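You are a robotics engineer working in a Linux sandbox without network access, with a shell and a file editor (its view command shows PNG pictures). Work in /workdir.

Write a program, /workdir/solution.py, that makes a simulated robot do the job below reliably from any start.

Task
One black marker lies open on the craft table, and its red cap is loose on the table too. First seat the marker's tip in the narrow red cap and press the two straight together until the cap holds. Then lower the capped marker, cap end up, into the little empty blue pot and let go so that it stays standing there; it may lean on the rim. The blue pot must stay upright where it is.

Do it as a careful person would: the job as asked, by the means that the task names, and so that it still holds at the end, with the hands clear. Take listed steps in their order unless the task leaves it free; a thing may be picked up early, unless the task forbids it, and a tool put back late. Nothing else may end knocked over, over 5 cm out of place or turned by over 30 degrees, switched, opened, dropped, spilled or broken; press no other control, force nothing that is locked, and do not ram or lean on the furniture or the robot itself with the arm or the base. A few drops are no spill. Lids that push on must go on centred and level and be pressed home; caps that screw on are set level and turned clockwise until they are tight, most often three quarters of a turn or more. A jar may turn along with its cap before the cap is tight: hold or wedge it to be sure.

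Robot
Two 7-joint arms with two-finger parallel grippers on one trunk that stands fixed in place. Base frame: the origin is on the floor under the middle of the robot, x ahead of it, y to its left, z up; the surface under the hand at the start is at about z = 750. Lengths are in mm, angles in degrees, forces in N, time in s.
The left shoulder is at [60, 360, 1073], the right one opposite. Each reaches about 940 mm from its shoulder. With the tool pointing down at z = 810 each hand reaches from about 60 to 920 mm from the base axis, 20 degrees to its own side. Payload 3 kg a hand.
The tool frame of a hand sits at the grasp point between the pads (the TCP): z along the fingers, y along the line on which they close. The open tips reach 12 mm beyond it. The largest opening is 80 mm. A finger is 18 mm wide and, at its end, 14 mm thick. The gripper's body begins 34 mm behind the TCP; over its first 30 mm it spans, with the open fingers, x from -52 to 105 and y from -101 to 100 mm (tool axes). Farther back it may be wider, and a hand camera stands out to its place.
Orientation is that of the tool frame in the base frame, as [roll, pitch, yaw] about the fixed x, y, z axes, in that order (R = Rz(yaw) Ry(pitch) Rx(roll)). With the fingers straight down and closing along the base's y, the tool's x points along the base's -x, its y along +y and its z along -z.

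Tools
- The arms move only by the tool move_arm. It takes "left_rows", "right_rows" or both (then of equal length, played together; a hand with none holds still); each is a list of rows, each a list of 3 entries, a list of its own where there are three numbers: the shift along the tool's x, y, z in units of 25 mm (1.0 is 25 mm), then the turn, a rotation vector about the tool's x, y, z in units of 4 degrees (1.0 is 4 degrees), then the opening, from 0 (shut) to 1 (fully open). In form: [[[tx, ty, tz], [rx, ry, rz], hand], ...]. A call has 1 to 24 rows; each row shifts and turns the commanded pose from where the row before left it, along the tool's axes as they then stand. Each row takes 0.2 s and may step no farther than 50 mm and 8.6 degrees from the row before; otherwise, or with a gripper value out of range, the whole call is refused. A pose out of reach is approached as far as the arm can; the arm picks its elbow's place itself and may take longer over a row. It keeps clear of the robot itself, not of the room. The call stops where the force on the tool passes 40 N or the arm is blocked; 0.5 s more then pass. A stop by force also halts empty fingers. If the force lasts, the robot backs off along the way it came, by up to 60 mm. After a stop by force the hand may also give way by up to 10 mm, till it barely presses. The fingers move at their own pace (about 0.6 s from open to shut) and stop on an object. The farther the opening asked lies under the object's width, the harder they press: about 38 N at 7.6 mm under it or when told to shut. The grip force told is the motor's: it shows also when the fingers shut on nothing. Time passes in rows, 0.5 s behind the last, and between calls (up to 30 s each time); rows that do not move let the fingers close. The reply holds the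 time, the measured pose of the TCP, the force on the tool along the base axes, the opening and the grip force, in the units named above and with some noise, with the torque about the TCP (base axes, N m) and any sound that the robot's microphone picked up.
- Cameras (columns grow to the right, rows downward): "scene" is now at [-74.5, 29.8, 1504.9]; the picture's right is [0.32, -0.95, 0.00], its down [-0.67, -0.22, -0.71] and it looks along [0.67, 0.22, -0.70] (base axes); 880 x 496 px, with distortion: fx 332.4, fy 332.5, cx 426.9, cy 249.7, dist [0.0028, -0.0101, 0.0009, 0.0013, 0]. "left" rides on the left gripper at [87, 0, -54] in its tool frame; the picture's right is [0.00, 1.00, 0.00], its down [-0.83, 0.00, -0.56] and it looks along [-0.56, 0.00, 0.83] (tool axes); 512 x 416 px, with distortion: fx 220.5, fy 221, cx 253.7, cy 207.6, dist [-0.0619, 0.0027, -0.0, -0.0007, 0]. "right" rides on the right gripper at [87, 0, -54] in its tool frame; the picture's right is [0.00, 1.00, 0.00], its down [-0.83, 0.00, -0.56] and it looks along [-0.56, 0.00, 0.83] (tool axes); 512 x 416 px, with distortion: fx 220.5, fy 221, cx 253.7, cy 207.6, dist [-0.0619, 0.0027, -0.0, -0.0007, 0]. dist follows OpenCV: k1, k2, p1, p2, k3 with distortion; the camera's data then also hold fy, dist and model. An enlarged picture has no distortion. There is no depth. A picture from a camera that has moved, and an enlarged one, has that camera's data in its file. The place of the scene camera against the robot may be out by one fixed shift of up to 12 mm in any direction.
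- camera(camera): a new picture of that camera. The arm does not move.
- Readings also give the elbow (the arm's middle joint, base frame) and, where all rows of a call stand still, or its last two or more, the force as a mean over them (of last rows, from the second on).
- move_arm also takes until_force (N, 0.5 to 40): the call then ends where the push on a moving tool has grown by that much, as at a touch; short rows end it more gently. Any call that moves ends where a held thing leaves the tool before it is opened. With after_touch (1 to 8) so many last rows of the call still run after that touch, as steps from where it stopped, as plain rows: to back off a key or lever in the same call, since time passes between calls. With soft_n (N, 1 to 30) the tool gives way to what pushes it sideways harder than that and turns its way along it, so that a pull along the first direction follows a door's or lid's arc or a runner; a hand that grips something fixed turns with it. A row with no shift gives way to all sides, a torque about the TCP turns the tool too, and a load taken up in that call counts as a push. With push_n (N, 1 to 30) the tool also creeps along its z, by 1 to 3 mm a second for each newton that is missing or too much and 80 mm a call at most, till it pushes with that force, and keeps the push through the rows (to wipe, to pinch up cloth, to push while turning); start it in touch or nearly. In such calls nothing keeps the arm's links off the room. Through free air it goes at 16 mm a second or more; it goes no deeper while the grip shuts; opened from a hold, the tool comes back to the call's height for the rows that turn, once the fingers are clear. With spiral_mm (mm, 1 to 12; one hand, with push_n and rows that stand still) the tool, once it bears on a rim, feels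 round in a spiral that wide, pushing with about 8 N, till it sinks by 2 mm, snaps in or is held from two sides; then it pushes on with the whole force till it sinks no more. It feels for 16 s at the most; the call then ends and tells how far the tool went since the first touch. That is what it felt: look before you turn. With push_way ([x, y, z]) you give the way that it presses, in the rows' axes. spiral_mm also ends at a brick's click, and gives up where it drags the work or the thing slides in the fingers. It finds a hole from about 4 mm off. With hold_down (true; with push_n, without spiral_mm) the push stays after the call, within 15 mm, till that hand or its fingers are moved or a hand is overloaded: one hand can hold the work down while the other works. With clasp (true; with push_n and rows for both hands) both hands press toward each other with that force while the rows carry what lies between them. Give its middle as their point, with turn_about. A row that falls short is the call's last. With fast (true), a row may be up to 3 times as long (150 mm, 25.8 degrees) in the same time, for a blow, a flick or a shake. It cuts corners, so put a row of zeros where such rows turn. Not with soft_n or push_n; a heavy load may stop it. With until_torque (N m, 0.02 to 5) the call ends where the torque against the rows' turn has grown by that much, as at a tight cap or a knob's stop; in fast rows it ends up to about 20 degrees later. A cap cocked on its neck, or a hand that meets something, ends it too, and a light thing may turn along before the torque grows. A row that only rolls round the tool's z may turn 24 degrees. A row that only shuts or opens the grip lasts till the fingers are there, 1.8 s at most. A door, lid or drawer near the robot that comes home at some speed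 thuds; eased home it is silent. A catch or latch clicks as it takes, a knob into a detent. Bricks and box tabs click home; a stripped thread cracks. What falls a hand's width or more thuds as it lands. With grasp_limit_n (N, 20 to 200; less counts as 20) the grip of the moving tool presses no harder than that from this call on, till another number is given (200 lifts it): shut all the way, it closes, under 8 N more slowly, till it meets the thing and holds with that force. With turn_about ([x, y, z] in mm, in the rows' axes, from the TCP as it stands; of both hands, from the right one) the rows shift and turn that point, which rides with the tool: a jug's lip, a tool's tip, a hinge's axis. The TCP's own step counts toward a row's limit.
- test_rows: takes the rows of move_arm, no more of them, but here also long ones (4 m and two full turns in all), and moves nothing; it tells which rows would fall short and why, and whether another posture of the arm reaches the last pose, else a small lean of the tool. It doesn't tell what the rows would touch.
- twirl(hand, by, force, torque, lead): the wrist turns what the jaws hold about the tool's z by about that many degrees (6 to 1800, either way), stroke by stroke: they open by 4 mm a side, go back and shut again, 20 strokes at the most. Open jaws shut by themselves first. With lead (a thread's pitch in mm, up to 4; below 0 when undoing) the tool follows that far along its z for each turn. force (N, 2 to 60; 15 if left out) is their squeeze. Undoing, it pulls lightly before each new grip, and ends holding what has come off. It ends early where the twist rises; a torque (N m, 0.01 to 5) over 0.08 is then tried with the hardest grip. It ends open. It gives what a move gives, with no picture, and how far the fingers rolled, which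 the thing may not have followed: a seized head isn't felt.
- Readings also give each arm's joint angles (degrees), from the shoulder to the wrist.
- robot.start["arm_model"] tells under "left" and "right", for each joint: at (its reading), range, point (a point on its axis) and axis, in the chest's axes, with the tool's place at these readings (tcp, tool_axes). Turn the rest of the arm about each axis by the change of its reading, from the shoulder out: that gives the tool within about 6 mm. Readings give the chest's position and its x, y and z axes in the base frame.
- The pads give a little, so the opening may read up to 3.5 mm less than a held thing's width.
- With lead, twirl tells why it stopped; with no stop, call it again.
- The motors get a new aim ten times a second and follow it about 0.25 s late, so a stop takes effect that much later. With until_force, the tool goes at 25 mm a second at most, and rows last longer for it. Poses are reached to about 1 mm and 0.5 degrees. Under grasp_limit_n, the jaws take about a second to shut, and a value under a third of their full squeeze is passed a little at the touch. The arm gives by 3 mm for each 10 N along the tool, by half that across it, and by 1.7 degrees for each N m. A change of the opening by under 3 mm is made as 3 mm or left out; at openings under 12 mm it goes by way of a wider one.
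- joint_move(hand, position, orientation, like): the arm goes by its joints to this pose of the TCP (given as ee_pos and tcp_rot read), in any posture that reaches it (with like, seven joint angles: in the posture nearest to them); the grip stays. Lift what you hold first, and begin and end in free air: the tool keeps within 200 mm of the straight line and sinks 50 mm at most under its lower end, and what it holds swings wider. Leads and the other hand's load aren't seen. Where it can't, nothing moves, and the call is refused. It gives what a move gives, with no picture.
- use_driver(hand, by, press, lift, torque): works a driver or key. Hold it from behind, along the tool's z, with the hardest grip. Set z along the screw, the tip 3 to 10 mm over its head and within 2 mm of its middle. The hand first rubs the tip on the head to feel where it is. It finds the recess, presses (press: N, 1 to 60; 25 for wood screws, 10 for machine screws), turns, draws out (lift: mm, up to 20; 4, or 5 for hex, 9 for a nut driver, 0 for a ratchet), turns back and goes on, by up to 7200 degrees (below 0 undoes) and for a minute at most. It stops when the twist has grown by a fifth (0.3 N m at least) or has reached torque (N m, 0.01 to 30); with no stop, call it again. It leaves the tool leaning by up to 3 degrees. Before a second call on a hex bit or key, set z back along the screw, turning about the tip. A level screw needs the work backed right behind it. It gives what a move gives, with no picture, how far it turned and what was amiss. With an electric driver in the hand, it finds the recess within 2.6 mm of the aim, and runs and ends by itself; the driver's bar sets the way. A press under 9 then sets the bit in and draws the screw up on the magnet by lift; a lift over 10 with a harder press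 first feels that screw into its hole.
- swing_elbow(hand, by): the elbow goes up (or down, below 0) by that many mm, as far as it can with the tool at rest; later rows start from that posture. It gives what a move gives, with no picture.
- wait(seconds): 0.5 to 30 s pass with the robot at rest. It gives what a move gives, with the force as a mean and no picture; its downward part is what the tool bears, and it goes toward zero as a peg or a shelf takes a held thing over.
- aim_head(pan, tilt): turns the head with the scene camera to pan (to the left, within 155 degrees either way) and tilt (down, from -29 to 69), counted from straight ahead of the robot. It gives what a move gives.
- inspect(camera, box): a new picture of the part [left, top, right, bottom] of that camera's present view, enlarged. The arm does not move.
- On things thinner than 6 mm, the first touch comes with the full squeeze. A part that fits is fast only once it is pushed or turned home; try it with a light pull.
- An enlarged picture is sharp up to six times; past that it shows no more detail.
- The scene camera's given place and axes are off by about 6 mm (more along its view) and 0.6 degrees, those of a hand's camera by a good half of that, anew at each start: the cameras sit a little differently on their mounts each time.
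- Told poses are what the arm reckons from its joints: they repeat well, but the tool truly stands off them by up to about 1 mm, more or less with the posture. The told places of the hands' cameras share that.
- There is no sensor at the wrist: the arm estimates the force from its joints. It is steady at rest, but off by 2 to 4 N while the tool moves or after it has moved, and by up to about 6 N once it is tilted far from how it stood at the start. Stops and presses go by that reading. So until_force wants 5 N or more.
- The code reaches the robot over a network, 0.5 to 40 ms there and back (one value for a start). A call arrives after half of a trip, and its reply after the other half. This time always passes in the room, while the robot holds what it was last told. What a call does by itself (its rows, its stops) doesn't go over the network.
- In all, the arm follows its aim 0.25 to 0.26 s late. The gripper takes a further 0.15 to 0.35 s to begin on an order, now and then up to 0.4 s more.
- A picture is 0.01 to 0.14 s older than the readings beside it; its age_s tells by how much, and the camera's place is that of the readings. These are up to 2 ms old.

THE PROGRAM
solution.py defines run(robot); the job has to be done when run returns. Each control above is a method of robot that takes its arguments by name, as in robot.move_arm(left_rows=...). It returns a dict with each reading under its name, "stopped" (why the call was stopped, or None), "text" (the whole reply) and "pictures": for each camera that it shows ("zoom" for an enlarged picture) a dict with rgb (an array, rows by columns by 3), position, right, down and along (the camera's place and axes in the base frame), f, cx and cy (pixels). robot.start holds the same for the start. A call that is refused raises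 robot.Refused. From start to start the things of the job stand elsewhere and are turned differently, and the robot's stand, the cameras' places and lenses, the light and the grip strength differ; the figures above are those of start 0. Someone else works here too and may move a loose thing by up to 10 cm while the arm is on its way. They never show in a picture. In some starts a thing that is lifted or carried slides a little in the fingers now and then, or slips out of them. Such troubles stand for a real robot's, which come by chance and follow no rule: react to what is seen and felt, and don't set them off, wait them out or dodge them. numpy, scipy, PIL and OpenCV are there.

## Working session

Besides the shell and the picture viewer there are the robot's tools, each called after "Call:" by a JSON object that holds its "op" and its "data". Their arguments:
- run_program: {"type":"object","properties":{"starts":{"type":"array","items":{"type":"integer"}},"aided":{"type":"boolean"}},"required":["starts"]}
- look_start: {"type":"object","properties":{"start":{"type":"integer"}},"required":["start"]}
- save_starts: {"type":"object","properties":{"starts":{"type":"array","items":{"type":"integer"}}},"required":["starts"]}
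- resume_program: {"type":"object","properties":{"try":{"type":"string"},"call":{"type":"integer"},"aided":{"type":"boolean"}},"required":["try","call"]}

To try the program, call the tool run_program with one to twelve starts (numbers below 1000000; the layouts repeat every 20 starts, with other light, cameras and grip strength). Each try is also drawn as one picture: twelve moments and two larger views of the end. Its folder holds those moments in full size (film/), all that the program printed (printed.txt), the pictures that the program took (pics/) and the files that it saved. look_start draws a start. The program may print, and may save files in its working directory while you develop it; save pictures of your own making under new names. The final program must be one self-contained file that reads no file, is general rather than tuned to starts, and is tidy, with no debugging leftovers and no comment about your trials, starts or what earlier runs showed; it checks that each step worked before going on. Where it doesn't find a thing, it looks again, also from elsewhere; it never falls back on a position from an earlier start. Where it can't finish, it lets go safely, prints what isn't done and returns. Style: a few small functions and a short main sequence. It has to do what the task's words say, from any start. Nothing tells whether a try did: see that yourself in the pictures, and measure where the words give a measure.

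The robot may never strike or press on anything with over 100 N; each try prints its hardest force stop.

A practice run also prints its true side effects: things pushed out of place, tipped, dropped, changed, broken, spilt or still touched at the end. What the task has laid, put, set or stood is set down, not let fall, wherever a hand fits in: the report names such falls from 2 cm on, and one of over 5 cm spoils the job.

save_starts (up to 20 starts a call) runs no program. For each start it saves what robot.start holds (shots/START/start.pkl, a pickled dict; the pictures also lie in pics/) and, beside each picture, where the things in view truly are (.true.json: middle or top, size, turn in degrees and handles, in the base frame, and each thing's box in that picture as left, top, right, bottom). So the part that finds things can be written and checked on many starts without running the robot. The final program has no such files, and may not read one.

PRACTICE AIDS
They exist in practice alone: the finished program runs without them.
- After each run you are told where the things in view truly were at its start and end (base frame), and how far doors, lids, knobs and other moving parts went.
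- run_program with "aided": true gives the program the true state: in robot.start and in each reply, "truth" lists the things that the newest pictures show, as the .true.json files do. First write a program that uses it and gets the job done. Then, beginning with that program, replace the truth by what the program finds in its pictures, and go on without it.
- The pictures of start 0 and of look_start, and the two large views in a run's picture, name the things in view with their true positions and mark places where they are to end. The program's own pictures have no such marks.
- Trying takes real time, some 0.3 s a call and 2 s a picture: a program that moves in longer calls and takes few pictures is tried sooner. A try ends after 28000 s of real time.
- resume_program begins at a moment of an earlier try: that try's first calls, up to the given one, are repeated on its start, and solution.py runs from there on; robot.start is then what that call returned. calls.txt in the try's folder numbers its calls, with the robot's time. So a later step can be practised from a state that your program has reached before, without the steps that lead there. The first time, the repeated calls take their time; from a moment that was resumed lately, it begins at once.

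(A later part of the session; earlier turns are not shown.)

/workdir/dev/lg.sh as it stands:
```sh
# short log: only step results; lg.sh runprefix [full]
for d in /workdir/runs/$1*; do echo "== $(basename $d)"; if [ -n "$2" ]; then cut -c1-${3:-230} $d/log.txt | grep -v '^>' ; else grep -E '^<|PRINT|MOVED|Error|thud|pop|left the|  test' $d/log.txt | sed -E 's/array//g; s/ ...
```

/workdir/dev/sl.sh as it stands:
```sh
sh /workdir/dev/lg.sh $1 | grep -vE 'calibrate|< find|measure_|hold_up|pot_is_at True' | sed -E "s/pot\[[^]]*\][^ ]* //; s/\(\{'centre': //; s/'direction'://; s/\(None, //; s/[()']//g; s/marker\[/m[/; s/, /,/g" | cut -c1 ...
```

Call:
{"op": "run_program", "data": {"starts": [3,9,16,19,6], "aided": true}}

```text
start 3: the program ran to its end; ended at 154 s after 112 calls; force stops 0; side effects: none; picture: runs/022_start3/film.png
truly, at the start (base frame, mm): red marker middle [520.0, 107.0, 756.0], turned -180.0 degrees; painted mini pot middle [722.0, -227.0, 770.0], turned 35.0 degrees; red marker cap middle [518.0, 200.0, 770.0], turned 180.0 degrees; statice sprig middle [741.0, 199.0, 793.0], turned 180.0 degrees; small cotton boll middle [737.0, 209.0, 788.0], turned 180.0 degrees; bunny tail middle [754.0, 223.0, 799.0], turned -180.0 degrees; seed head middle [756.0, 196.0, 794.0], turned 180.0 degrees; cotton boll middle [748.0, 238.0, 791.0], turned -180.0 degrees; straw flower middle [770.0, 204.0, 799.0], turned -180.0 degrees; grey marker cap middle [793.0, 264.0, 845.0], turned -116.0 degrees; lemon yellow marker cap middle [780.0, 293.0, 838.0], turned -175.0 degrees; berry sprig middle [777.0, 215.0, 795.0], turned 180.0 degrees; mint marker cap middle [806.0, 248.0, 842.0], turned -126.0 degrees; paper blossom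 middle [775.0, 241.0, 793.0], turned 180.0 degrees; dried flower pot middle [762.0, 212.0, 770.0], turned 180.0 degrees; white marker cap middle [787.0, 319.0, 839.0], turned 165.0 degrees
truly, at the end (base frame, mm): red marker middle [723.0, -210.0, 802.0], turned 93.0 degrees; painted mini pot middle [723.0, -231.0, 770.0], turned 35.0 degrees; red marker cap middle [723.0, -185.0, 842.0], turned -91.0 degrees; clay-filled pot middle [778.0, 468.0, 770.0], turned 30.0 degrees; white marker cap middle [787.0, 319.0, 839.0], turned 165.0 degrees; lemon yellow marker cap middle [780.0, 293.0, 838.0], turned -175.0 degrees; cotton boll middle [748.0, 238.0, 791.0], turned -180.0 degrees; small cotton boll middle [737.0, 209.0, 788.0], turned 180.0 degrees; pale pink marker cap middle [811.0, 336.0, 840.0], turned 7.0 degrees; bunny tail middle [754.0, 223.0, 799.0], turned -180.0 degrees; statice sprig middle [741.0, 199.0, 793.0], turned 180.0 degrees; grey marker cap middle [793.0, 264.0, 845.0], turned -116.0 degrees; paper blossom middle [775.0, 241.0, 793.0], turned 180.0 degrees; clay-filled pot middle [800.0, 542.0, 770.0], turned 180.0 degrees; royal blue marker cap middle [815.0, 286.0, 858.0], turned 3.0 degrees; white marker middle [800.0, 293.0, 801.0], turned 165.0 degrees
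Trouble: a thing has slipped out of the fingers.
The capped marker stands in the blue pot.

start 9: the program ran to its end; ended at 610 s after 381 calls; force stops 0; side effects: none; picture: runs/022_start9/film.png
truly, at the start (base frame, mm): red marker middle [520.0, 57.0, 756.0], turned 180.0 degrees; painted mini pot middle [491.0, -238.0, 770.0], turned -160.0 degrees; lemon yellow marker cap middle [780.0, 243.0, 838.0], turned -175.0 degrees; red marker cap middle [518.0, 150.0, 770.0], turned 180.0 degrees; grey marker cap middle [793.0, 214.0, 845.0], turned -116.0 degrees; white marker cap middle [788.0, 269.0, 839.0], turned 165.0 degrees; royal blue marker cap middle [816.0, 236.0, 858.0], turned 3.0 degrees; lilac marker cap middle [820.0, 223.0, 858.0], turned 160.0 degrees; mint marker cap middle [806.0, 198.0, 842.0], turned -126.0 degrees; ivory marker cap middle [828.0, 246.0, 857.0], turned 30.0 degrees; bunny tail middle [754.0, 173.0, 799.0], turned 180.0 degrees; statice sprig middle [741.0, 149.0, 793.0], turned 180.0 degrees; pale pink marker cap middle [812.0, 286.0, 840.0], turned 7.0 degrees; cotton boll middle [748.0, 187.0, 791.0], turned 180.0 degrees; small cotton boll middle [737.0, 159.0, 788.0], turned 180.0 degrees; straw flower middle [770.0, 154.0, 799.0], turned 180.0 degrees
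truly, at the end (base frame, mm): red marker middle [493.0, -217.0, 802.0], turned -10.0 degrees; painted mini pot middle [491.0, -238.0, 770.0], turned -160.0 degrees; red marker cap middle [493.0, -189.0, 841.0], turned 91.0 degrees; clay-filled pot middle [779.0, 417.0, 770.0], turned 30.0 degrees; clay-filled pot middle [800.0, 492.0, 770.0], turned 180.0 degrees; white marker cap middle [788.0, 269.0, 839.0], turned 165.0 degrees; lemon yellow marker cap middle [780.0, 243.0, 838.0], turned -175.0 degrees; pale pink marker cap middle [812.0, 286.0, 840.0], turned 7.0 degrees; cotton boll middle [748.0, 187.0, 791.0], turned 180.0 degrees; small cotton boll middle [737.0, 159.0, 788.0], turned 180.0 degrees; grey marker cap middle [793.0, 214.0, 845.0], turned -116.0 degrees; bunny tail middle [754.0, 173.0, 799.0], turned 180.0 degrees; petrol marker cap middle [833.0, 295.0, 839.0], turned 38.0 degrees; paper blossom middle [775.0, 191.0, 793.0], turned 180.0 degrees; glitter tube middle [830.0, 347.0, 758.0], turned -167.0 degrees; steel dish middle [829.0, 348.0, 756.0], turned 180.0 degrees
Trouble: a thing has slipped out of the fingers.
Trouble: a thing has slipped out of the fingers.
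Trouble: the right hand fell short of its goal.
Trouble: the right hand fell short of its goal.
Trouble: the cap does not snap home.
The capped marker stands in the blue pot.

start 16: the program ran to its end; ended at 643 s after 415 calls; force stops 1, the hardest at 55 N; side effects: none; picture: runs/022_start16/film.png
truly, at the start (base frame, mm): red marker middle [520.0, 7.0, 756.0], turned -180.0 degrees; painted mini pot middle [655.0, -370.0, 770.0], turned 59.0 degrees; red marker cap middle [518.0, 100.0, 770.0], turned 180.0 degrees; statice sprig middle [741.0, 99.0, 793.0], turned 180.0 degrees; small cotton boll middle [737.0, 109.0, 788.0], turned 180.0 degrees; bunny tail middle [754.0, 123.0, 799.0], turned -180.0 degrees; grey marker cap middle [793.0, 164.0, 845.0], turned -116.0 degrees; lemon yellow marker cap middle [780.0, 193.0, 838.0], turned -175.0 degrees; seed head middle [756.0, 96.0, 794.0], turned 180.0 degrees; straw flower middle [770.0, 104.0, 799.0], turned -180.0 degrees; cotton boll middle [748.0, 138.0, 791.0], turned -180.0 degrees; mint marker cap middle [806.0, 148.0, 842.0], turned -126.0 degrees; royal blue marker cap middle [815.0, 186.0, 858.0], turned 3.0 degrees; lilac marker cap middle [819.0, 174.0, 858.0], turned 160.0 degrees; white marker cap middle [787.0, 219.0, 839.0], turned 165.0 degrees; berry sprig middle [777.0, 115.0, 795.0], turned 180.0 degrees
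truly, at the end (base frame, mm): red marker middle [659.0, -351.0, 803.0], turned 85.0 degrees; painted mini pot middle [656.0, -372.0, 770.0], turned 60.0 degrees; red marker cap middle [658.0, -327.0, 844.0], turned -91.0 degrees; clay-filled pot middle [778.0, 368.0, 770.0], turned 30.0 degrees; clay-filled pot middle [800.0, 442.0, 770.0], turned 180.0 degrees; white marker cap middle [787.0, 219.0, 839.0], turned 165.0 degrees; lemon yellow marker cap middle [780.0, 193.0, 838.0], turned -175.0 degrees; pale pink marker cap middle [811.0, 236.0, 840.0], turned 7.0 degrees; foam brush middle [807.0, 528.0, 763.0], turned -163.0 degrees; clay-filled pot middle [853.0, 382.0, 770.0], turned -40.0 degrees; foam brush middle [826.0, 503.0, 765.0], turned -179.0 degrees; glitter tube middle [830.0, 297.0, 758.0], turned -167.0 degrees; steel dish middle [829.0, 298.0, 756.0], turned -180.0 degrees; cotton boll middle [748.0, 138.0, 791.0], turned -180.0 degrees; petrol marker cap middle [833.0, 245.0, 839.0], turned 38.0 degrees; foam brush middle [829.0, 515.0, 756.0], turned 161.0 degrees
Trouble: a thing has slipped out of the fingers.
Trouble: a thing has slipped out of the fingers.
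Trouble: a thing has slipped out of the fingers.
Trouble: the right hand was stopped: stopped in row 9 (left hand): the force on the tool passed its limit at 55 N (the readings are from after the stop) (hand on the other arm); the commanded pose is now the measured one.
Trouble: the cap does not snap home.
Trouble: a thing has slipped out of the fingers.
The capped marker stands in the blue pot.

start 19: the program ran to its end; ended at 237 s after 166 calls; force stops 0; side effects: none; picture: runs/022_start19/film.png
truly, at the start (base frame, mm): red marker middle [420.0, 7.0, 756.0], turned 180.0 degrees; painted mini pot middle [407.0, -377.0, 770.0], turned 38.0 degrees; royal blue marker cap middle [716.0, 186.0, 858.0], turned 3.0 degrees; lilac marker cap middle [720.0, 174.0, 858.0], turned 160.0 degrees; grey marker cap middle [693.0, 164.0, 845.0], turned -116.0 degrees; ivory marker cap middle [728.0, 196.0, 857.0], turned 30.0 degrees; lemon yellow marker cap middle [680.0, 193.0, 838.0], turned -175.0 degrees; mint marker cap middle [706.0, 148.0, 842.0], turned -126.0 degrees; white marker cap middle [687.0, 219.0, 839.0], turned 165.0 degrees; violet marker cap middle [741.0, 177.0, 849.0], turned -38.0 degrees; salmon marker cap middle [741.0, 161.0, 848.0], turned -87.0 degrees; pale pink marker cap middle [712.0, 236.0, 840.0], turned 7.0 degrees; grass green marker cap middle [765.0, 214.0, 857.0], turned 144.0 degrees; lime marker cap middle [763.0, 181.0, 850.0], turned -23.0 degrees; golden yellow marker cap middle [758.0, 146.0, 847.0], turned -67.0 degrees; magenta marker cap middle [773.0, 148.0, 849.0], turned -77.0 degrees
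truly, at the end (base frame, mm): red marker middle [407.0, -356.0, 802.0], turned -88.0 degrees; painted mini pot middle [407.0, -377.0, 770.0], turned 38.0 degrees; red marker cap middle [407.0, -329.0, 841.0], turned 86.0 degrees; clay-filled pot middle [679.0, 367.0, 770.0], turned 30.0 degrees; clay-filled pot middle [700.0, 442.0, 770.0], turned 180.0 degrees; sponge middle [575.0, 690.0, 766.0]; white marker cap middle [687.0, 219.0, 839.0], turned 165.0 degrees; pale pink marker cap middle [712.0, 236.0, 840.0], turned 7.0 degrees; clay-filled pot middle [753.0, 382.0, 770.0], turned -40.0 degrees; foam brush middle [727.0, 503.0, 765.0], turned -179.0 degrees; lemon yellow marker cap middle [680.0, 193.0, 838.0], turned -175.0 degrees; glitter tube middle [730.0, 297.0, 758.0], turned -167.0 degrees; foam brush middle [729.0, 515.0, 756.0], turned 161.0 degrees; steel dish middle [729.0, 298.0, 756.0], turned 180.0 degrees; petrol marker cap middle [733.0, 245.0, 839.0], turned 38.0 degrees; clay-filled pot middle [775.0, 457.0, 771.0], turned -110.0 degrees
Trouble: a thing has slipped out of the fingers.
The capped marker stands in the blue pot.

start 6: the program ran to its end; ended at 1135 s after 769 calls; force stops 1, the hardest at 40 N; side effects: marker red/cap on the floor; picture: runs/022_start6/film.png
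truly, at the start (base frame, mm): red marker middle [520.0, 57.0, 756.0], turned 180.0 degrees; painted mini pot middle [680.0, -288.0, 770.0], turned 120.0 degrees; red marker cap middle [518.0, 150.0, 770.0], turned 180.0 degrees; lemon yellow marker cap middle [780.0, 243.0, 838.0], turned -175.0 degrees; small cotton boll middle [737.0, 159.0, 788.0], turned 180.0 degrees; statice sprig middle [741.0, 149.0, 793.0], turned 180.0 degrees; grey marker cap middle [793.0, 214.0, 845.0], turned -116.0 degrees; bunny tail middle [754.0, 173.0, 799.0], turned 180.0 degrees; white marker cap middle [788.0, 269.0, 839.0], turned 165.0 degrees; cotton boll middle [748.0, 187.0, 791.0], turned 180.0 degrees; seed head middle [756.0, 146.0, 794.0], turned 180.0 degrees; royal blue marker cap middle [816.0, 236.0, 858.0], turned 3.0 degrees; straw flower middle [770.0, 154.0, 799.0], turned 180.0 degrees; mint marker cap middle [806.0, 198.0, 842.0], turned -126.0 degrees; lilac marker cap middle [820.0, 223.0, 858.0], turned 160.0 degrees; paper blossom middle [775.0, 191.0, 793.0], turned 180.0 degrees
truly, at the end (base frame, mm): red marker middle [477.0, 40.0, 756.0], turned -155.0 degrees; painted mini pot middle [680.0, -288.0, 770.0], turned 120.0 degrees; clay-filled pot middle [779.0, 417.0, 770.0], turned 30.0 degrees; white marker cap middle [788.0, 269.0, 839.0], turned 165.0 degrees; lemon yellow marker cap middle [780.0, 243.0, 838.0], turned -175.0 degrees; pale pink marker cap middle [812.0, 286.0, 840.0], turned 7.0 degrees; clay-filled pot middle [800.0, 492.0, 770.0], turned 180.0 degrees; grey marker cap middle [793.0, 214.0, 845.0], turned -116.0 degrees; cotton boll middle [748.0, 187.0, 791.0], turned 180.0 degrees; petrol marker cap middle [833.0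, 295.0, 839.0], turned 38.0 degrees; royal blue marker cap middle [816.0, 236.0, 858.0], turned 3.0 degrees; bunny tail middle [754.0, 173.0, 799.0], turned 180.0 degrees; ivory marker cap middle [828.0, 246.0, 857.0], turned 30.0 degrees; small cotton boll middle [737.0, 159.0, 788.0], turned 180.0 degrees; lilac marker cap middle [820.0, 223.0, 858.0], turned 160.0 degrees; sponge middle [675.0, 740.0, 766.0]
Trouble: a thing has slipped out of the fingers.
Trouble: the cap is nowhere to be seen.
Trouble: the cap is nowhere to be seen.
Trouble: the cap is nowhere to be seen.
Trouble: the cap is nowhere to be seen.
Trouble: the cap is nowhere to be seen.
Trouble: the cap is nowhere to be seen.
Trouble: the cap is nowhere to be seen.
Trouble: the cap is nowhere to be seen.
Trouble: the cap is nowhere to be seen.
Trouble: the cap is nowhere to be seen.
Trouble: the cap is nowhere to be seen.
Not done: the marker is not in the pot and its cap is not on.
```

```bash
cd /workdir
for s in 9 16; do sh dev/sl.sh 022_start$s 120 | grep -v "pot_is_at True\|hollow\|study_pot\|joint_move\|withdraw" | tail -n +6; done | cut -c1-120
```

```text
< study_cap [520.2,151.1,790. ], [-0.,-0.,-1.]},m[419,429,892]y-90t90 cap[518,150,770]y180t0
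< pick m[420,429,892]y-90t90 cap[518,151,838]y-180t0
< line_up m[489,2,878]y1t0 cap[486,2,951]y180t1
< press_on m[489,3,873]y1t1 cap[488,3,920]y180t1
< hand_over m[487,2,876]y2t1 cap[486,2,923]y-180t1
PRINT Trouble: a thing has slipped out of the fingers.
< upright_marker m[549,-179,757]y-72t89 cap[594,-167,759]y107t89
< shows_in_pot False,m[549,-179,757]y-72t89 cap[594,-167,759]y107t89
 test left hand would fall short: row 3 row 3: the arm would meet the other arm; short by 62.0 mm and 0.0 degrees; no cl
 test left hand would fall short: row 3 row 3: the arm would meet the other arm; short by 62.0 mm and 7.0 degrees; no cl
 test left hand would fall short: row 3 row 3: the arm would meet the other arm; short by 50.0 mm and 5.0 degrees; no cl
< study_marker [ 539.7,-179.6,756.1], [ 1. ,0.2,-0. ]},m[549,-179,757]y-72t89 cap[594,-167,759]y107t89
< pick m[548,-177,844]y101t90 cap[594,-167,846]y-79t90
< put_down m[474,-11,757]y-38t89 cap[447,-49,759]y142t89
< study_marker [477.5,-3.4,756.1], [-0.6,-0.8,0. ]},m[474,-11,757]y-38t89 cap[447,-49,759]y142t89
< study_marker [475.8,-5.4,756.1], [ 0.6,0.8,-0. ]},m[474,-11,757]y-38t89 cap[447,-49,759]y142t89
 !! MOVED #131 red marker cap [447.0,-49.0,759.0] 142.0 -> [444.0,-47.0,761.0] -35.0
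< pick m[473,-10,843]y146t88 cap[444,-47,846]y-35t88
< wears_cap False,m[473,-10,843]y146t88 cap[444,-47,846]y-35t88
< study_cap m[432,430,893]y-86t88 cap[479,430,897]y93t88
< put_down m[483,27,757]y-154t89 cap[503,-16,759]y26t89
< study_cap [501.6,-14.7,757. ], [-0.4,0.9,0. ]},m[483,27,757]y-154t89 cap[503,-16,759]y26t89
< pick m[483,27,843]y-154t89 cap[503,-16,845]y26t90
< put_down m[466,259,757]y-152t89 cap[487,217,759]y27t89
 test right hand would fall short: row 2 row 2: the arm is stretched; short by 45.0 mm and 5.0 degrees; no clear posture
< study_cap [486.5,219.2,757. ], [-0.4,0.9,0. ]},m[466,259,757]y-152t89 cap[487,217,759]y27t89
 test right hand would fall short: row 2 row 2: the arm is stretched; short by 45.0 mm and 5.0 degrees; no clear posture
< study_cap [486.6,218.8,757. ], [-0.4,0.9,0. ]},m[466,259,757]y-152t89 cap[487,217,759]y27t89
< pick m[466,259,843]y-152t90 cap[488,217,845]y27t90
PRINT Trouble: a thing has slipped out of the fingers.
< study_marker m[425,-240,893]y-89t90 cap[472,-239,895]y91t90
 test left hand would fall short: row 1,2,3,4 row 1: the arm would meet the other arm; short by 25.0 mm and 0.0 degrees;
 test left hand would fall short: row 1,2,3,4 row 1: the arm would meet the other arm; short by 55.0 mm and 5.0 degrees;
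 test left hand would fall short: row 1,2,3,4 row 1: the arm would meet the other arm; short by 23.0 mm and 2.0 degrees;
< put_down m[457,-35,757]y-32t89 cap[483,4,759]y148t89
< study_marker [450.7,-41.6,756.1], [0.6,0.8,0. ]},m[457,-35,757]y-32t89 cap[483,4,759]y148t89
< pick m[456,-34,843]y-31t90 cap[482,5,845]y149t90
PRINT Trouble: the right hand fell short of its goal.
PRINT Trouble: the right hand fell short of its goal.
< put_down m[475,188,757]y149t89 cap[448,149,759]y-31t89
< study_marker [481.7,199.4,756.1], [-0.6,-0.8,-0. ]},m[475,188,757]y149t89 cap[448,149,759]y-31t89
< study_marker [481.7,199.7,756.1], [-0.6,-0.8,-0. ]},m[475,188,757]y149t89 cap[448,149,759]y-31t89
< pick m[474,188,843]y147t90 cap[448,149,845]y-33t90
< wears_cap True,m[474,188,843]y147t90 cap[448,149,845]y-33t90
< take_over m[490,4,880]y-107t1 cap[491,7,927]y72t1
PRINT Trouble: the cap does not snap home.
 #301 t469.8 r n4 uf [492.6,11.2,956.4] [-179.9,0.6,-179.9] F [-0.4,0.3,-1.9] w 11.5 17.2 g 27.3 q [ 24 12 18 122 -6 46 
< put_down m[450,424,922]y-108t1 cap[488,211,770]y126t0
< put_down m[480,31,756]y25t90 cap[488,211,770]y126t0
< study_marker [479.8,28.6,756.1], [-0.4,0.9,0. ]},m[480,31,756]y25t90 cap[488,211,770]y126t0
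< study_marker [480.3,28. ,756.1], [-0.4,0.9,0. ]},m[480,31,756]y25t90 cap[488,211,770]y126t0
< pick m[479,30,842]y24t90 cap[488,211,770]y126t0
< wears_cap False,m[479,30,842]y24t90 cap[488,211,770]y126t0
< study_cap [490.1,211.4,790. ], [-0.,-0.,-1.]},m[422,430,894]y88t90 cap[488,211,770]y126t0
< pick m[422,430,894]y89t90 cap[489,212,838]y126t0
< line_up m[489,2,878]y-102t0 cap[491,2,950]y0t1
< press_on m[490,3,873]y-102t1 cap[492,3,920]y0t0
< hand_over m[488,2,875]y-102t1 cap[491,2,922]y0t1
< enter_pot [ 492.1,-236.9,752.4],m[495,-235,810]y-13t0 cap[495,-233,857]y90t0
< stand_in_pot m[493,-217,802]y-10t33 cap[493,-189,841]y91t33
< shows_in_pot True,m[493,-217,802]y-10t33 cap[493,-189,841]y91t33
PRINT The capped marker stands in the blue pot.
< study_cap [521.9,101.6,790. ], [-0.,-0.,-1.]},m[421,430,889]y-91t93 cap[518,100,770]y180t0
< pick m[421,429,888]y-90t92 cap[518,100,838]y180t1
 #59 t81.5 r n7 uf [489.1,-36.9,978.4] [179.4,-0.4,179.9] F [1.1,-0.6,-0.4] w 11.0 0.0 g 33.4 q [ 13 5 24 127 -2 48 38] 
PRINT Trouble: a thing has slipped out of the fingers.
< wears_cap False,m[450,419,928]y5t2 cap[486,-54,770]y180t0
< study_cap [489.9,-52.3,790. ], [-0.,-0.,-1.]},m[450,420,927]y5t2 cap[486,-54,770]y180t0
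< study_cap [489.5,-52.3,790. ], [-0.,-0.,-1.]},m[450,420,927]y5t2 cap[486,-54,770]y180t0
< pick m[451,419,927]y5t2 cap[486,-53,836]y180t1
 #82 t111.7 r n5 uf [489.4,-56.9,967.0] [-180.0,0.2,-179.9] F [0.2,-1.9,-1.8] w 11.0 0.0 g 33.3 q [ 15 4 20 130 -2 46 37
PRINT Trouble: a thing has slipped out of the fingers.
 !! MOVED #83 red marker cap [503.0,-38.0,758.0] 136.0 -> [496.0,-31.0,756.0] 136.0
< wears_cap False,m[450,419,924]y5t2 cap[496,-31,756]y136t90
< study_cap [498.8,-29.8,757. ], [-0.7,-0.7,-0. ]},m[450,419,924]y5t2 cap[496,-31,756]y136t90
< study_cap [498.4,-30.3,757. ], [-0.7,-0.7,-0. ]},m[450,420,924]y5t2 cap[496,-31,756]y136t90
< pick m[450,420,924]y5t2 cap[496,-32,846]y136t90
< line_up m[492,0,876]y5t1 cap[491,0,947]y161t1
< press_on m[492,2,870]y5t1 cap[490,2,917]y161t1
< take_over m[492,3,869]y5t1 cap[490,2,916]y161t1
< hand_over m[490,2,881]y-49t1 cap[489,4,928]y107t1
PRINT Trouble: a thing has slipped out of the fingers.
< upright_marker m[680,-239,757]y-169t89 cap[674,-193,756]y10t89
< shows_in_pot False,m[680,-239,757]y-169t89 cap[674,-193,756]y10t89
 test left hand would fall short: row 1,2,3,4 row 1: the arm would meet the other arm; short by 26.0 mm and 0.0 degrees;
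 test left hand would fall short: row 1,2,3,4 row 1: the arm would meet the other arm; short by 51.0 mm and 4.0 degrees;
 test left hand would fall short: row 2,3,4 row 2: the arm would meet the other arm; short by 104.0 mm and 10.0 degrees;
< study_marker [ 679.5,-236.7,756.1], [-0.2,1. ,-0. ]},m[680,-239,757]y-169t89 cap[674,-193,756]y10t89
< study_marker [ 679.1,-236.7,756.1], [-0.2,1. ,-0. ]},m[680,-239,757]y-169t89 cap[674,-193,756]y10t89
< pick m[679,-239,843]y-168t90 cap[671,-193,842]y12t90
< put_down m[472,-16,757]y-34t89 cap[444,-53,756]y145t89
< study_marker [469.4,-13.2,756.1], [ 0.6,0.8,-0. ]},m[472,-16,757]y-34t89 cap[444,-53,756]y145t89
< study_marker [469.7,-13.1,756.1], [ 0.6,0.8,-0. ]},m[472,-16,757]y-34t89 cap[444,-53,756]y145t89
 !! MOVED #204 red marker [472.0,-16.0,757.0] -34.0 -> [470.0,-13.0,758.0] -32.0
 !! MOVED #204 red marker cap [444.0,-53.0,756.0] 145.0 -> [441.0,-50.0,758.0] 145.0
< pick m[470,-13,844]y-35t90 cap[441,-50,843]y143t90
< wears_cap False,m[470,-13,844]y-35t90 cap[441,-50,843]y143t90
< study_cap m[418,430,894]y91t90 cap[465,429,893]y-90t90
 !! MOVED #236 red marker [478.0,38.0,759.0] 26.0 -> [487.0,43.0,759.0] 25.0
 !! MOVED #236 red marker cap [497.0,-5.0,758.0] -155.0 -> [506.0,0.0,758.0] -155.0
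 !! MOVED #237 red marker [487.0,43.0,759.0] 25.0 -> [497.0,47.0,757.0] 26.0
 !! MOVED #237 red marker cap [506.0,0.0,758.0] -155.0 -> [516.0,4.0,758.0] -154.0
< put_down m[497,47,757]y26t89 cap[516,4,758]y-154t89
< study_cap [515.9,6.5,757. ], [-0.4,0.9,0. ]},m[497,47,757]y26t89 cap[516,4,758]y-154t89
< pick m[499,48,843]y24t89 cap[516,4,844]y-157t89
< put_down m[467,261,757]y25t89 cap[486,218,759]y-155t89
 test right hand would fall short: row 2 row 2: the arm is stretched; short by 50.0 mm and 5.0 degrees; no clear posture
PRINT Trouble: the right hand was stopped: stopped in row 9 left hand: the force on the tool passed its limit at 55 N th
< study_marker m[467,261,757]y25t89 cap[486,218,759]y-155t89
< study_marker [466. ,258.5,756.1], [ 0.4,-0.9,-0. ]},m[467,261,757]y25t89 cap[486,218,759]y-155t89
< study_marker [465.9,258.5,756.1], [ 0.4,-0.9,0. ]},m[467,261,757]y25t89 cap[486,218,759]y-155t89
 !! MOVED #291 red marker cap [486.0,218.0,759.0] -155.0 -> [480.0,216.0,759.0] -160.0
< pick m[465,261,843]y21t89 cap[481,217,845]y-160t89
< wears_cap True,m[465,261,843]y21t89 cap[480,217,845]y-160t89
< take_over m[489,1,879]y-14t1 cap[488,3,926]y142t1
PRINT Trouble: the cap does not snap home.
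 #309 t477.2 r n4 uf [489.8,5.7,955.9] [179.3,0.0,-179.9] F [0.7,0.2,-1.8] w 11.0 14.2 g 43.4 q [ 19 12 21 123 -5 46 44]
< put_down m[451,421,927]y-14t0 cap[488,9,770]y-162t0
< put_down m[478,234,756]y-155t90 cap[488,9,770]y-162t0
< study_marker [477.6,232.7,756.1], [-0.4,0.9,0. ]},m[478,234,756]y-155t90 cap[488,9,770]y-162t0
< study_marker [477.9,232.2,756.1], [-0.4,0.9,0. ]},m[478,234,756]y-155t90 cap[488,9,770]y-162t0
< pick m[477,234,842]y-155t90 cap[488,9,770]y-162t0
< wears_cap False,m[477,234,842]y-155t90 cap[488,9,770]y-162t0
< study_cap [491.6,10.2,790. ], [-0.,-0.,-1.]},m[421,430,892]y-90t90 cap[488,9,770]y-162t0
< pick m[421,430,892]y-90t90 cap[488,8,836]y-162t0
 #359 t565.7 r n7 uf [491.0,-6.3,976.4] [179.8,0.0,180.0] F [0.0,-2.7,-2.1] w 11.0 0.0 g 32.9 q [ 20 9 19 123 -4 49 42] 
PRINT Trouble: a thing has slipped out of the fingers.
< wears_cap False,m[451,420,927]y-3t0 cap[488,-23,770]y180t0
< study_cap [491.8,-21.8,790. ], [-0.,-0.,-1.]},m[450,421,926]y-3t0 cap[488,-23,770]y180t0
< study_cap [491.6,-21.9,790. ], [-0.,-0.,-1.]},m[450,420,926]y-3t0 cap[488,-23,770]y180t0
< pick m[450,420,926]y-3t0 cap[489,-22,832]y180t1
< line_up m[489,0,873]y-3t0 cap[487,2,946]y-180t1
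< press_on m[489,1,868]y-3t0 cap[487,1,915]y-180t1
< hand_over m[489,1,869]y-3t0 cap[487,1,916]y-180t0
< enter_pot [ 658.1,-369. ,751.4],m[661,-371,810]y87t1 cap[660,-372,857]y-90t1
< stand_in_pot m[659,-351,803]y85t32 cap[658,-327,844]y-91t32
< shows_in_pot True,m[659,-351,803]y85t32 cap[658,-327,844]y-91t32
PRINT The capped marker stands in the blue pot.
```

```bash
cd /workdir && wc -l dev/main.py && sed -n 1,300p dev/main.py
```

```text
837 dev/main.py
"""Cap the open marker and stand it in the blue pot.

The right hand takes the cap and the left hand the marker. The left holds the marker
upright, the right presses the cap on and then carries the marker by it into the pot.
Lengths are in mm, angles in degrees, forces in N. An attitude is (heading, roll, tilt):
the heading is the direction of the tool's camera side, and tilt raises that side.
"""

from contextlib import suppress
from itertools import combinations
from types import SimpleNamespace

import cv2
import numpy as np
from scipy.ndimage import gaussian_filter1d
from scipy.optimize import least_squares
from scipy.spatial.transform import Rotation

TABLE = 750.0
TRAVEL = TABLE + 150                    # height of the TCP between places
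CARRY = TABLE + 185                     # the same with the marker hanging from the hand
MARKER_LENGTH, MARKER_RADIUS, FELT_LENGTH = 114.0, 6.1, 10.0
CAP_LENGTH, CAP_RADIUS, CAP_DEPTH = 40.0, 7.0, 30.0
POT_HEIGHT, POT_RADIUS, POT_FOOT_RADIUS = 40.0, 23.5, 15.0
HANG = MARKER_LENGTH - CAP_DEPTH         # from the mouth of the fitted cap to the marker's tail
LEAN, TAIL_TRAVEL = 30.0, 10.0          # how a marker comes to rest in the pot, very nearly
FINGER_REACH = 12.0                     # the fingertips lie this far beyond the TCP
SITE = np.array([490.0, 10.0, TABLE + 100])     # where the left hand holds the marker up
UP = np.array([0.0, 0.0, 1.0])
NEUTRAL, ACROSS = (180, 0, 0), (270, 0, 0)      # fingers down
SIDEWAYS, INVERTED = (270, 0, 90), (325, 0, -90)  # fingers level, with the camera above or below
FLIP = np.diag([1.0, -1.0, -1.0])
ATTEMPTS = 12


class Trouble(Exception):
    """A step did not work out."""


class Missed(Trouble):
    """A thing is not in the hand that should hold it."""


class OutOfReach(Trouble):
    """The hand cannot get to the place, or cannot see the thing from anywhere."""


def unit(vector):
    return vector / np.linalg.norm(vector)


def at_height(point, z):
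    return np.array([point[0], point[1], z])


def bearing(vector):
    return np.degrees(np.arctan2(vector[1], vector[0]))


def tool_axes(attitude):
    heading, roll, tilt = attitude
    return (Rotation.from_euler("z", heading, degrees=True).as_matrix() @ FLIP
            @ Rotation.from_euler("XY", [roll, tilt], degrees=True).as_matrix())


# ---------------------------------------------------------------- the arms

class Hand:
    """An arm with its gripper and its camera. `readings` is shared by both hands."""

    def __init__(self, robot, readings, side, home, easy_heading, lookouts):
        self.robot, self.readings, self.side = robot, readings, side
        self.home, self.easy_heading, self.lookouts = np.array(home), easy_heading, lookouts
        self.heading = NEUTRAL[0]       # counted on through whole turns of the wrist
        self.opening = 1.0
        self.load = None                # the held item, with its open end and direction in the tool frame
        self.mount_error = np.zeros(6)  # the camera's shift and turn, tool frame
        self.lens = self.to_tool(robot.start["pictures"][side])

    @property
    def position(self):
        return np.array(self.readings[self.side + "_ee_pos"], float)

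    @property
    def axes(self):
        return Rotation.from_euler("xyz", self.readings[self.side + "_tcp_rot"], degrees=True).as_matrix()

    def attitude(self, axes=None):
        axes = self.axes if axes is None else axes
        heading, roll, tilt = Rotation.from_matrix(axes @ FLIP).as_euler("ZXY", degrees=True)
        return np.array([self.heading + (heading - self.heading + 180) % 360 - 180, roll, -tilt])

    def headings(self, *directions):
        """The wrist settings that give one of these directions, the easiest first."""
        turns = [d % 360 + whole for d in directions for whole in (-360, 0, 360)]
        return sorted((t for t in turns if abs(t - self.easy_heading) < 220),
                      key=lambda t: abs(t - self.easy_heading))

    def rows(self, path, step, turn):
        position, attitude, axes = self.position, self.attitude(), self.axes
        rows = []
        for goal, goal_attitude in path:
            shift, swing = goal - position, goal_attitude - attitude
            count = int(max(np.linalg.norm(shift) / step, np.linalg.norm(swing) / turn)) + 1
            for done in range(1, count + 1):
                next_axes = tool_axes(attitude + swing * done / count)
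                rotation = Rotation.from_matrix(axes.T @ next_axes).as_rotvec(degrees=True)
                rows.append([list(axes.T @ shift / count / 25), list(rotation / 4), self.opening])
                axes = next_axes
            position, attitude = goal, np.array(goal_attitude, float)
        return rows

    def note(self, reply):
        self.readings.clear()
        self.readings.update(reply)
        self.heading = self.attitude()[0]
        if "left the tool" in str(reply["stopped"]) or (self.load and not self.holds()):
            raise Missed("a thing has slipped out of the fingers")

    def play(self, rows, **options):
        """Runs the rows and tells whether something stopped them."""
        for first in range(0, len(rows), 24):
            self.note(self.robot.move_arm(**{self.side + "_rows": rows[first:first + 24]}, **options))
            if self.readings["stopped"]:
                return True
        return False

    def move(self, *path, step=35):
        """Goes through the (position, attitude) pairs in free air and comes to rest."""
        if self.play(self.rows(path, step, 7.5) + [[[0, 0, 0], [0, 0, 0], self.opening]]):
            raise Trouble(f"the {self.side} hand was stopped: {self.readings['stopped']}")
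        if np.linalg.norm(self.position - path[-1][0]) > 8:
            raise OutOfReach(f"the {self.side} hand fell short of its goal")

    def shift(self, vector, step=20):
        self.move((self.position + vector, self.attitude()), step=step)

    def feel(self, vector, force):
        """Shifts slowly, till something pushes back with that force. Tells whether it did."""
        step = max(2.0, np.linalg.norm(vector) / 23)
        return self.play(self.rows([(self.position + vector, self.attitude())], step, 7.5), until_force=force)

    def choose(self, paths):
        """The first of the paths that the arm can follow."""
        for path in paths:
            if "short" not in self.robot.test_rows(**{self.side + "_rows": self.rows(path, 120, 30)})["text"]:
                return path
        raise OutOfReach(f"the place is out of the {self.side} hand's reach")

    def set_opening(self, width):
        self.load, self.opening = None, width / 80
        self.play([[[0, 0, 0], [0, 0, 0], self.opening]])

    def holds(self):
        return self.opening == 0 and 8 < self.readings[self.side + "_width"] < 21

    def grasp(self, item, end, direction):
        """Shuts on the item, whose open end lies at `end` and points along `direction`."""
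        self.set_opening(0)
        if not self.holds():
            raise Missed(f"the {self.side} hand has missed the {item.name}")
        self.load = SimpleNamespace(item=item)
        self.note_load(end, direction)
        self.load.end[1] = self.load.direction[1] = 0       # the pads centre it

    def note_load(self, end, direction):
        self.load.end, self.load.direction = self.axes.T @ (end - self.position), self.axes.T @ direction

    def load_line(self):
        if not (self.load and self.holds()):
            raise Missed("a thing has slipped out of the fingers")
        return self.position + self.axes @ self.load.end, self.axes @ self.load.direction

    def holds_from_behind(self):
        return bool(self.load) and self.load.direction[2] > 0.5

    def to_tool(self, picture):
        turned = {name: self.axes.T @ picture[name] for name in ("right", "down", "along")}
        return {**picture, **turned, "position": self.axes.T @ (picture["position"] - self.position)}

    def look(self, points=None):
        """A picture with the camera's true place in it, enlarged about the points if any."""
        if points is None:
            picture = self.robot.camera(camera=self.side)["pictures"][self.side]
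        else:
            pixels = project(self.lens, (np.array(points) - self.position) @ self.axes)
            size = np.array(self.lens["rgb"].shape[1::-1])
            low = np.clip(pixels.min(0) - 20, 0, size - 40)
            high = np.clip(pixels.max(0) + 20, 40, size)
            box = [int(edge) for edge in (*low, *high)]
            picture = self.robot.inspect(camera=self.side, box=box)["pictures"]["zoom"]
        return remount({**picture, "tool": self.axes}, self.mount_error)

    def put_camera_over(self, point, headings=(180, 140, 220, 100, 260), height=TRAVEL):
        lens = self.lens["position"]
        self.move(*self.choose([(at_height(point - tool_axes((h, 0, 0)) @ lens, height), (h, 0, 0))]
                               for h in headings))

    def unwind(self):
        """Goes home by the joints, into the posture that the arm started in."""
        reply = self.robot.joint_move(hand=self.side, position=at_height(self.home, TABLE + 250).tolist(),
                                      orientation=[180, 0, 180], like=self.robot.start[self.side + "_joint angles"])
        self.heading = NEUTRAL[0]
        self.note(reply)

    def park(self):
        """Rises clear of whatever the hand was at, and goes out of the other's way."""
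        height = CARRY if self.holds_from_behind() else TRAVEL
        attitude = SIDEWAYS if self.load and self.attitude()[2] > 80 else NEUTRAL
        try:
            if np.linalg.norm((self.position - self.home)[:2]) > 10:
                self.move((at_height(self.position, max(self.position[2] + 50, height)), self.attitude()), step=20)
            self.move((at_height(self.home, height), attitude))
        except OutOfReach:
            self.unwind()


# ---------------------------------------------------------------- pictures

def project(picture, points):
    rays = points - picture["position"]
    depth = np.maximum(rays @ picture["along"], 1.0)
    x, y = rays @ picture["right"] / depth, rays @ picture["down"] / depth
    k1, k2, p1, p2, _ = picture.get("dist", np.zeros(5))
    r2 = np.minimum(x * x + y * y, 4.0)
    radial = 1 + k1 * r2 + k2 * r2 * r2
    u = x * radial + 2 * p1 * x * y + p2 * (r2 + 2 * x * x)
    v = y * radial + 2 * p2 * x * y + p1 * (r2 + 2 * y * y)
    return np.stack([picture["cx"] + picture["f"] * u, picture["cy"] + picture.get("fy", picture["f"]) * v], -1)


def in_view(picture, points):
    pixels = project(picture, points)
    return ((pixels > 1) & (pixels < np.array(picture["rgb"].shape[1::-1]) - 2)).all(-1)


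def sample(picture, points):
    """The picture's colours at a two-dimensional grid of points in the room."""
    smooth = cv2.GaussianBlur(picture["rgb"].astype(np.float32), (0, 0), 0.7)
    pixels = project(picture, points).astype(np.float32)
    return cv2.remap(smooth, pixels, None, cv2.INTER_LINEAR, borderMode=cv2.BORDER_REPLICATE)


def remount(picture, error):
    tool = picture["tool"]
    turn = Rotation.from_rotvec(tool @ error[3:], degrees=True)
    turned = {name: turn.apply(picture[name]) for name in ("right", "down", "along")}
    return {**picture, **turned, "position": picture["position"] + tool @ error[:3]}


def top_view(picture, centre, half, z, cells=500):
    """The picture laid flat on the level z, as far as it shows that level ahead of the fingers."""
    ticks = np.linspace(-half, half, cells)
    points = np.stack(np.broadcast_arrays(centre[0] + ticks[:, None], centre[1] + ticks, float(z)), -1)
    rays = (points - picture["position"]) @ picture["tool"]
    seen = in_view(picture, points) & (-rays[..., 0] < 1.05 * rays[..., 2])
    rgb = sample(picture, points)
    cloth = np.median(rgb[seen], 0) if seen.any() else np.ones(3)
    red, green, blue = np.moveaxis(rgb / cloth, -1, 0)
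    view = SimpleNamespace(
        points=points, seen=seen, cell=ticks[1] - ticks[0], grey=green, glow=seen * (red + 0.05) / (green + 0.05),
        red=seen & (red > 2.2 * green + 0.05),
        blue=seen & (blue > 1.5 * red + 0.02),
        black=seen & (np.maximum(red, green) < 0.22) & (blue < 1.5 * red + 0.04),
        plain=seen & (green > 0.2) & (abs(red - green) < 0.25 * green) & (abs(blue - green) < 0.35 * green))
    view.red |= morph(view, view.red, cv2.MORPH_CLOSE, 3) & (view.glow > 1.2)      # glare makes red pale
    return view


def morph(view, mask, operation, radius):
    size = 2 * int(round(radius / view.cell)) + 1
    disc = cv2.getStructuringElement(cv2.MORPH_ELLIPSE, (size, size))
    return cv2.morphologyEx(mask.astype(np.uint8), operation, disc) > 0


def blobs(view, mask, lengths, widths):
    """The patches of that size which lie wholly in view and on the cloth, the most apart first."""
    count, labels, stats, _ = cv2.connectedComponentsWithStats(mask.astype(np.uint8))
    found = []
    for label in range(1, count):
        if stats[label, cv2.CC_STAT_AREA] * view.cell ** 2 < 0.5 * lengths[0] * widths[0]:
            continue
        patch = labels == label
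        points = view.points[patch]
        centre = points.mean(0)
        axes = np.linalg.eigh(np.cov(points.T))[1].T[:0:-1]
        low, high = np.percentile((points - centre) @ axes.T, [0.5, 99.5], axis=0)
        length, width = high - low
        if lengths[0] < length < lengths[1] and widths[0] < width < widths[1]:
            near = morph(view, patch, cv2.MORPH_DILATE, 3)
            apart = view.plain[morph(view, near, cv2.MORPH_DILATE, 8) & ~near].mean()
            if apart > 0.55 and view.seen[near].all():
                found.append(SimpleNamespace(patch=patch, centre=centre + axes[0] * (low[0] + high[0]) / 2,
                                             axis=axes[0], length=length, apart=apart))
    return sorted(found, key=lambda blob: -blob.apart)


def calibrate(hand):
    """Finds the camera's mounting error, by which pictures of the cloth from four poses disagree."""
    pictures, maps = [], []
```

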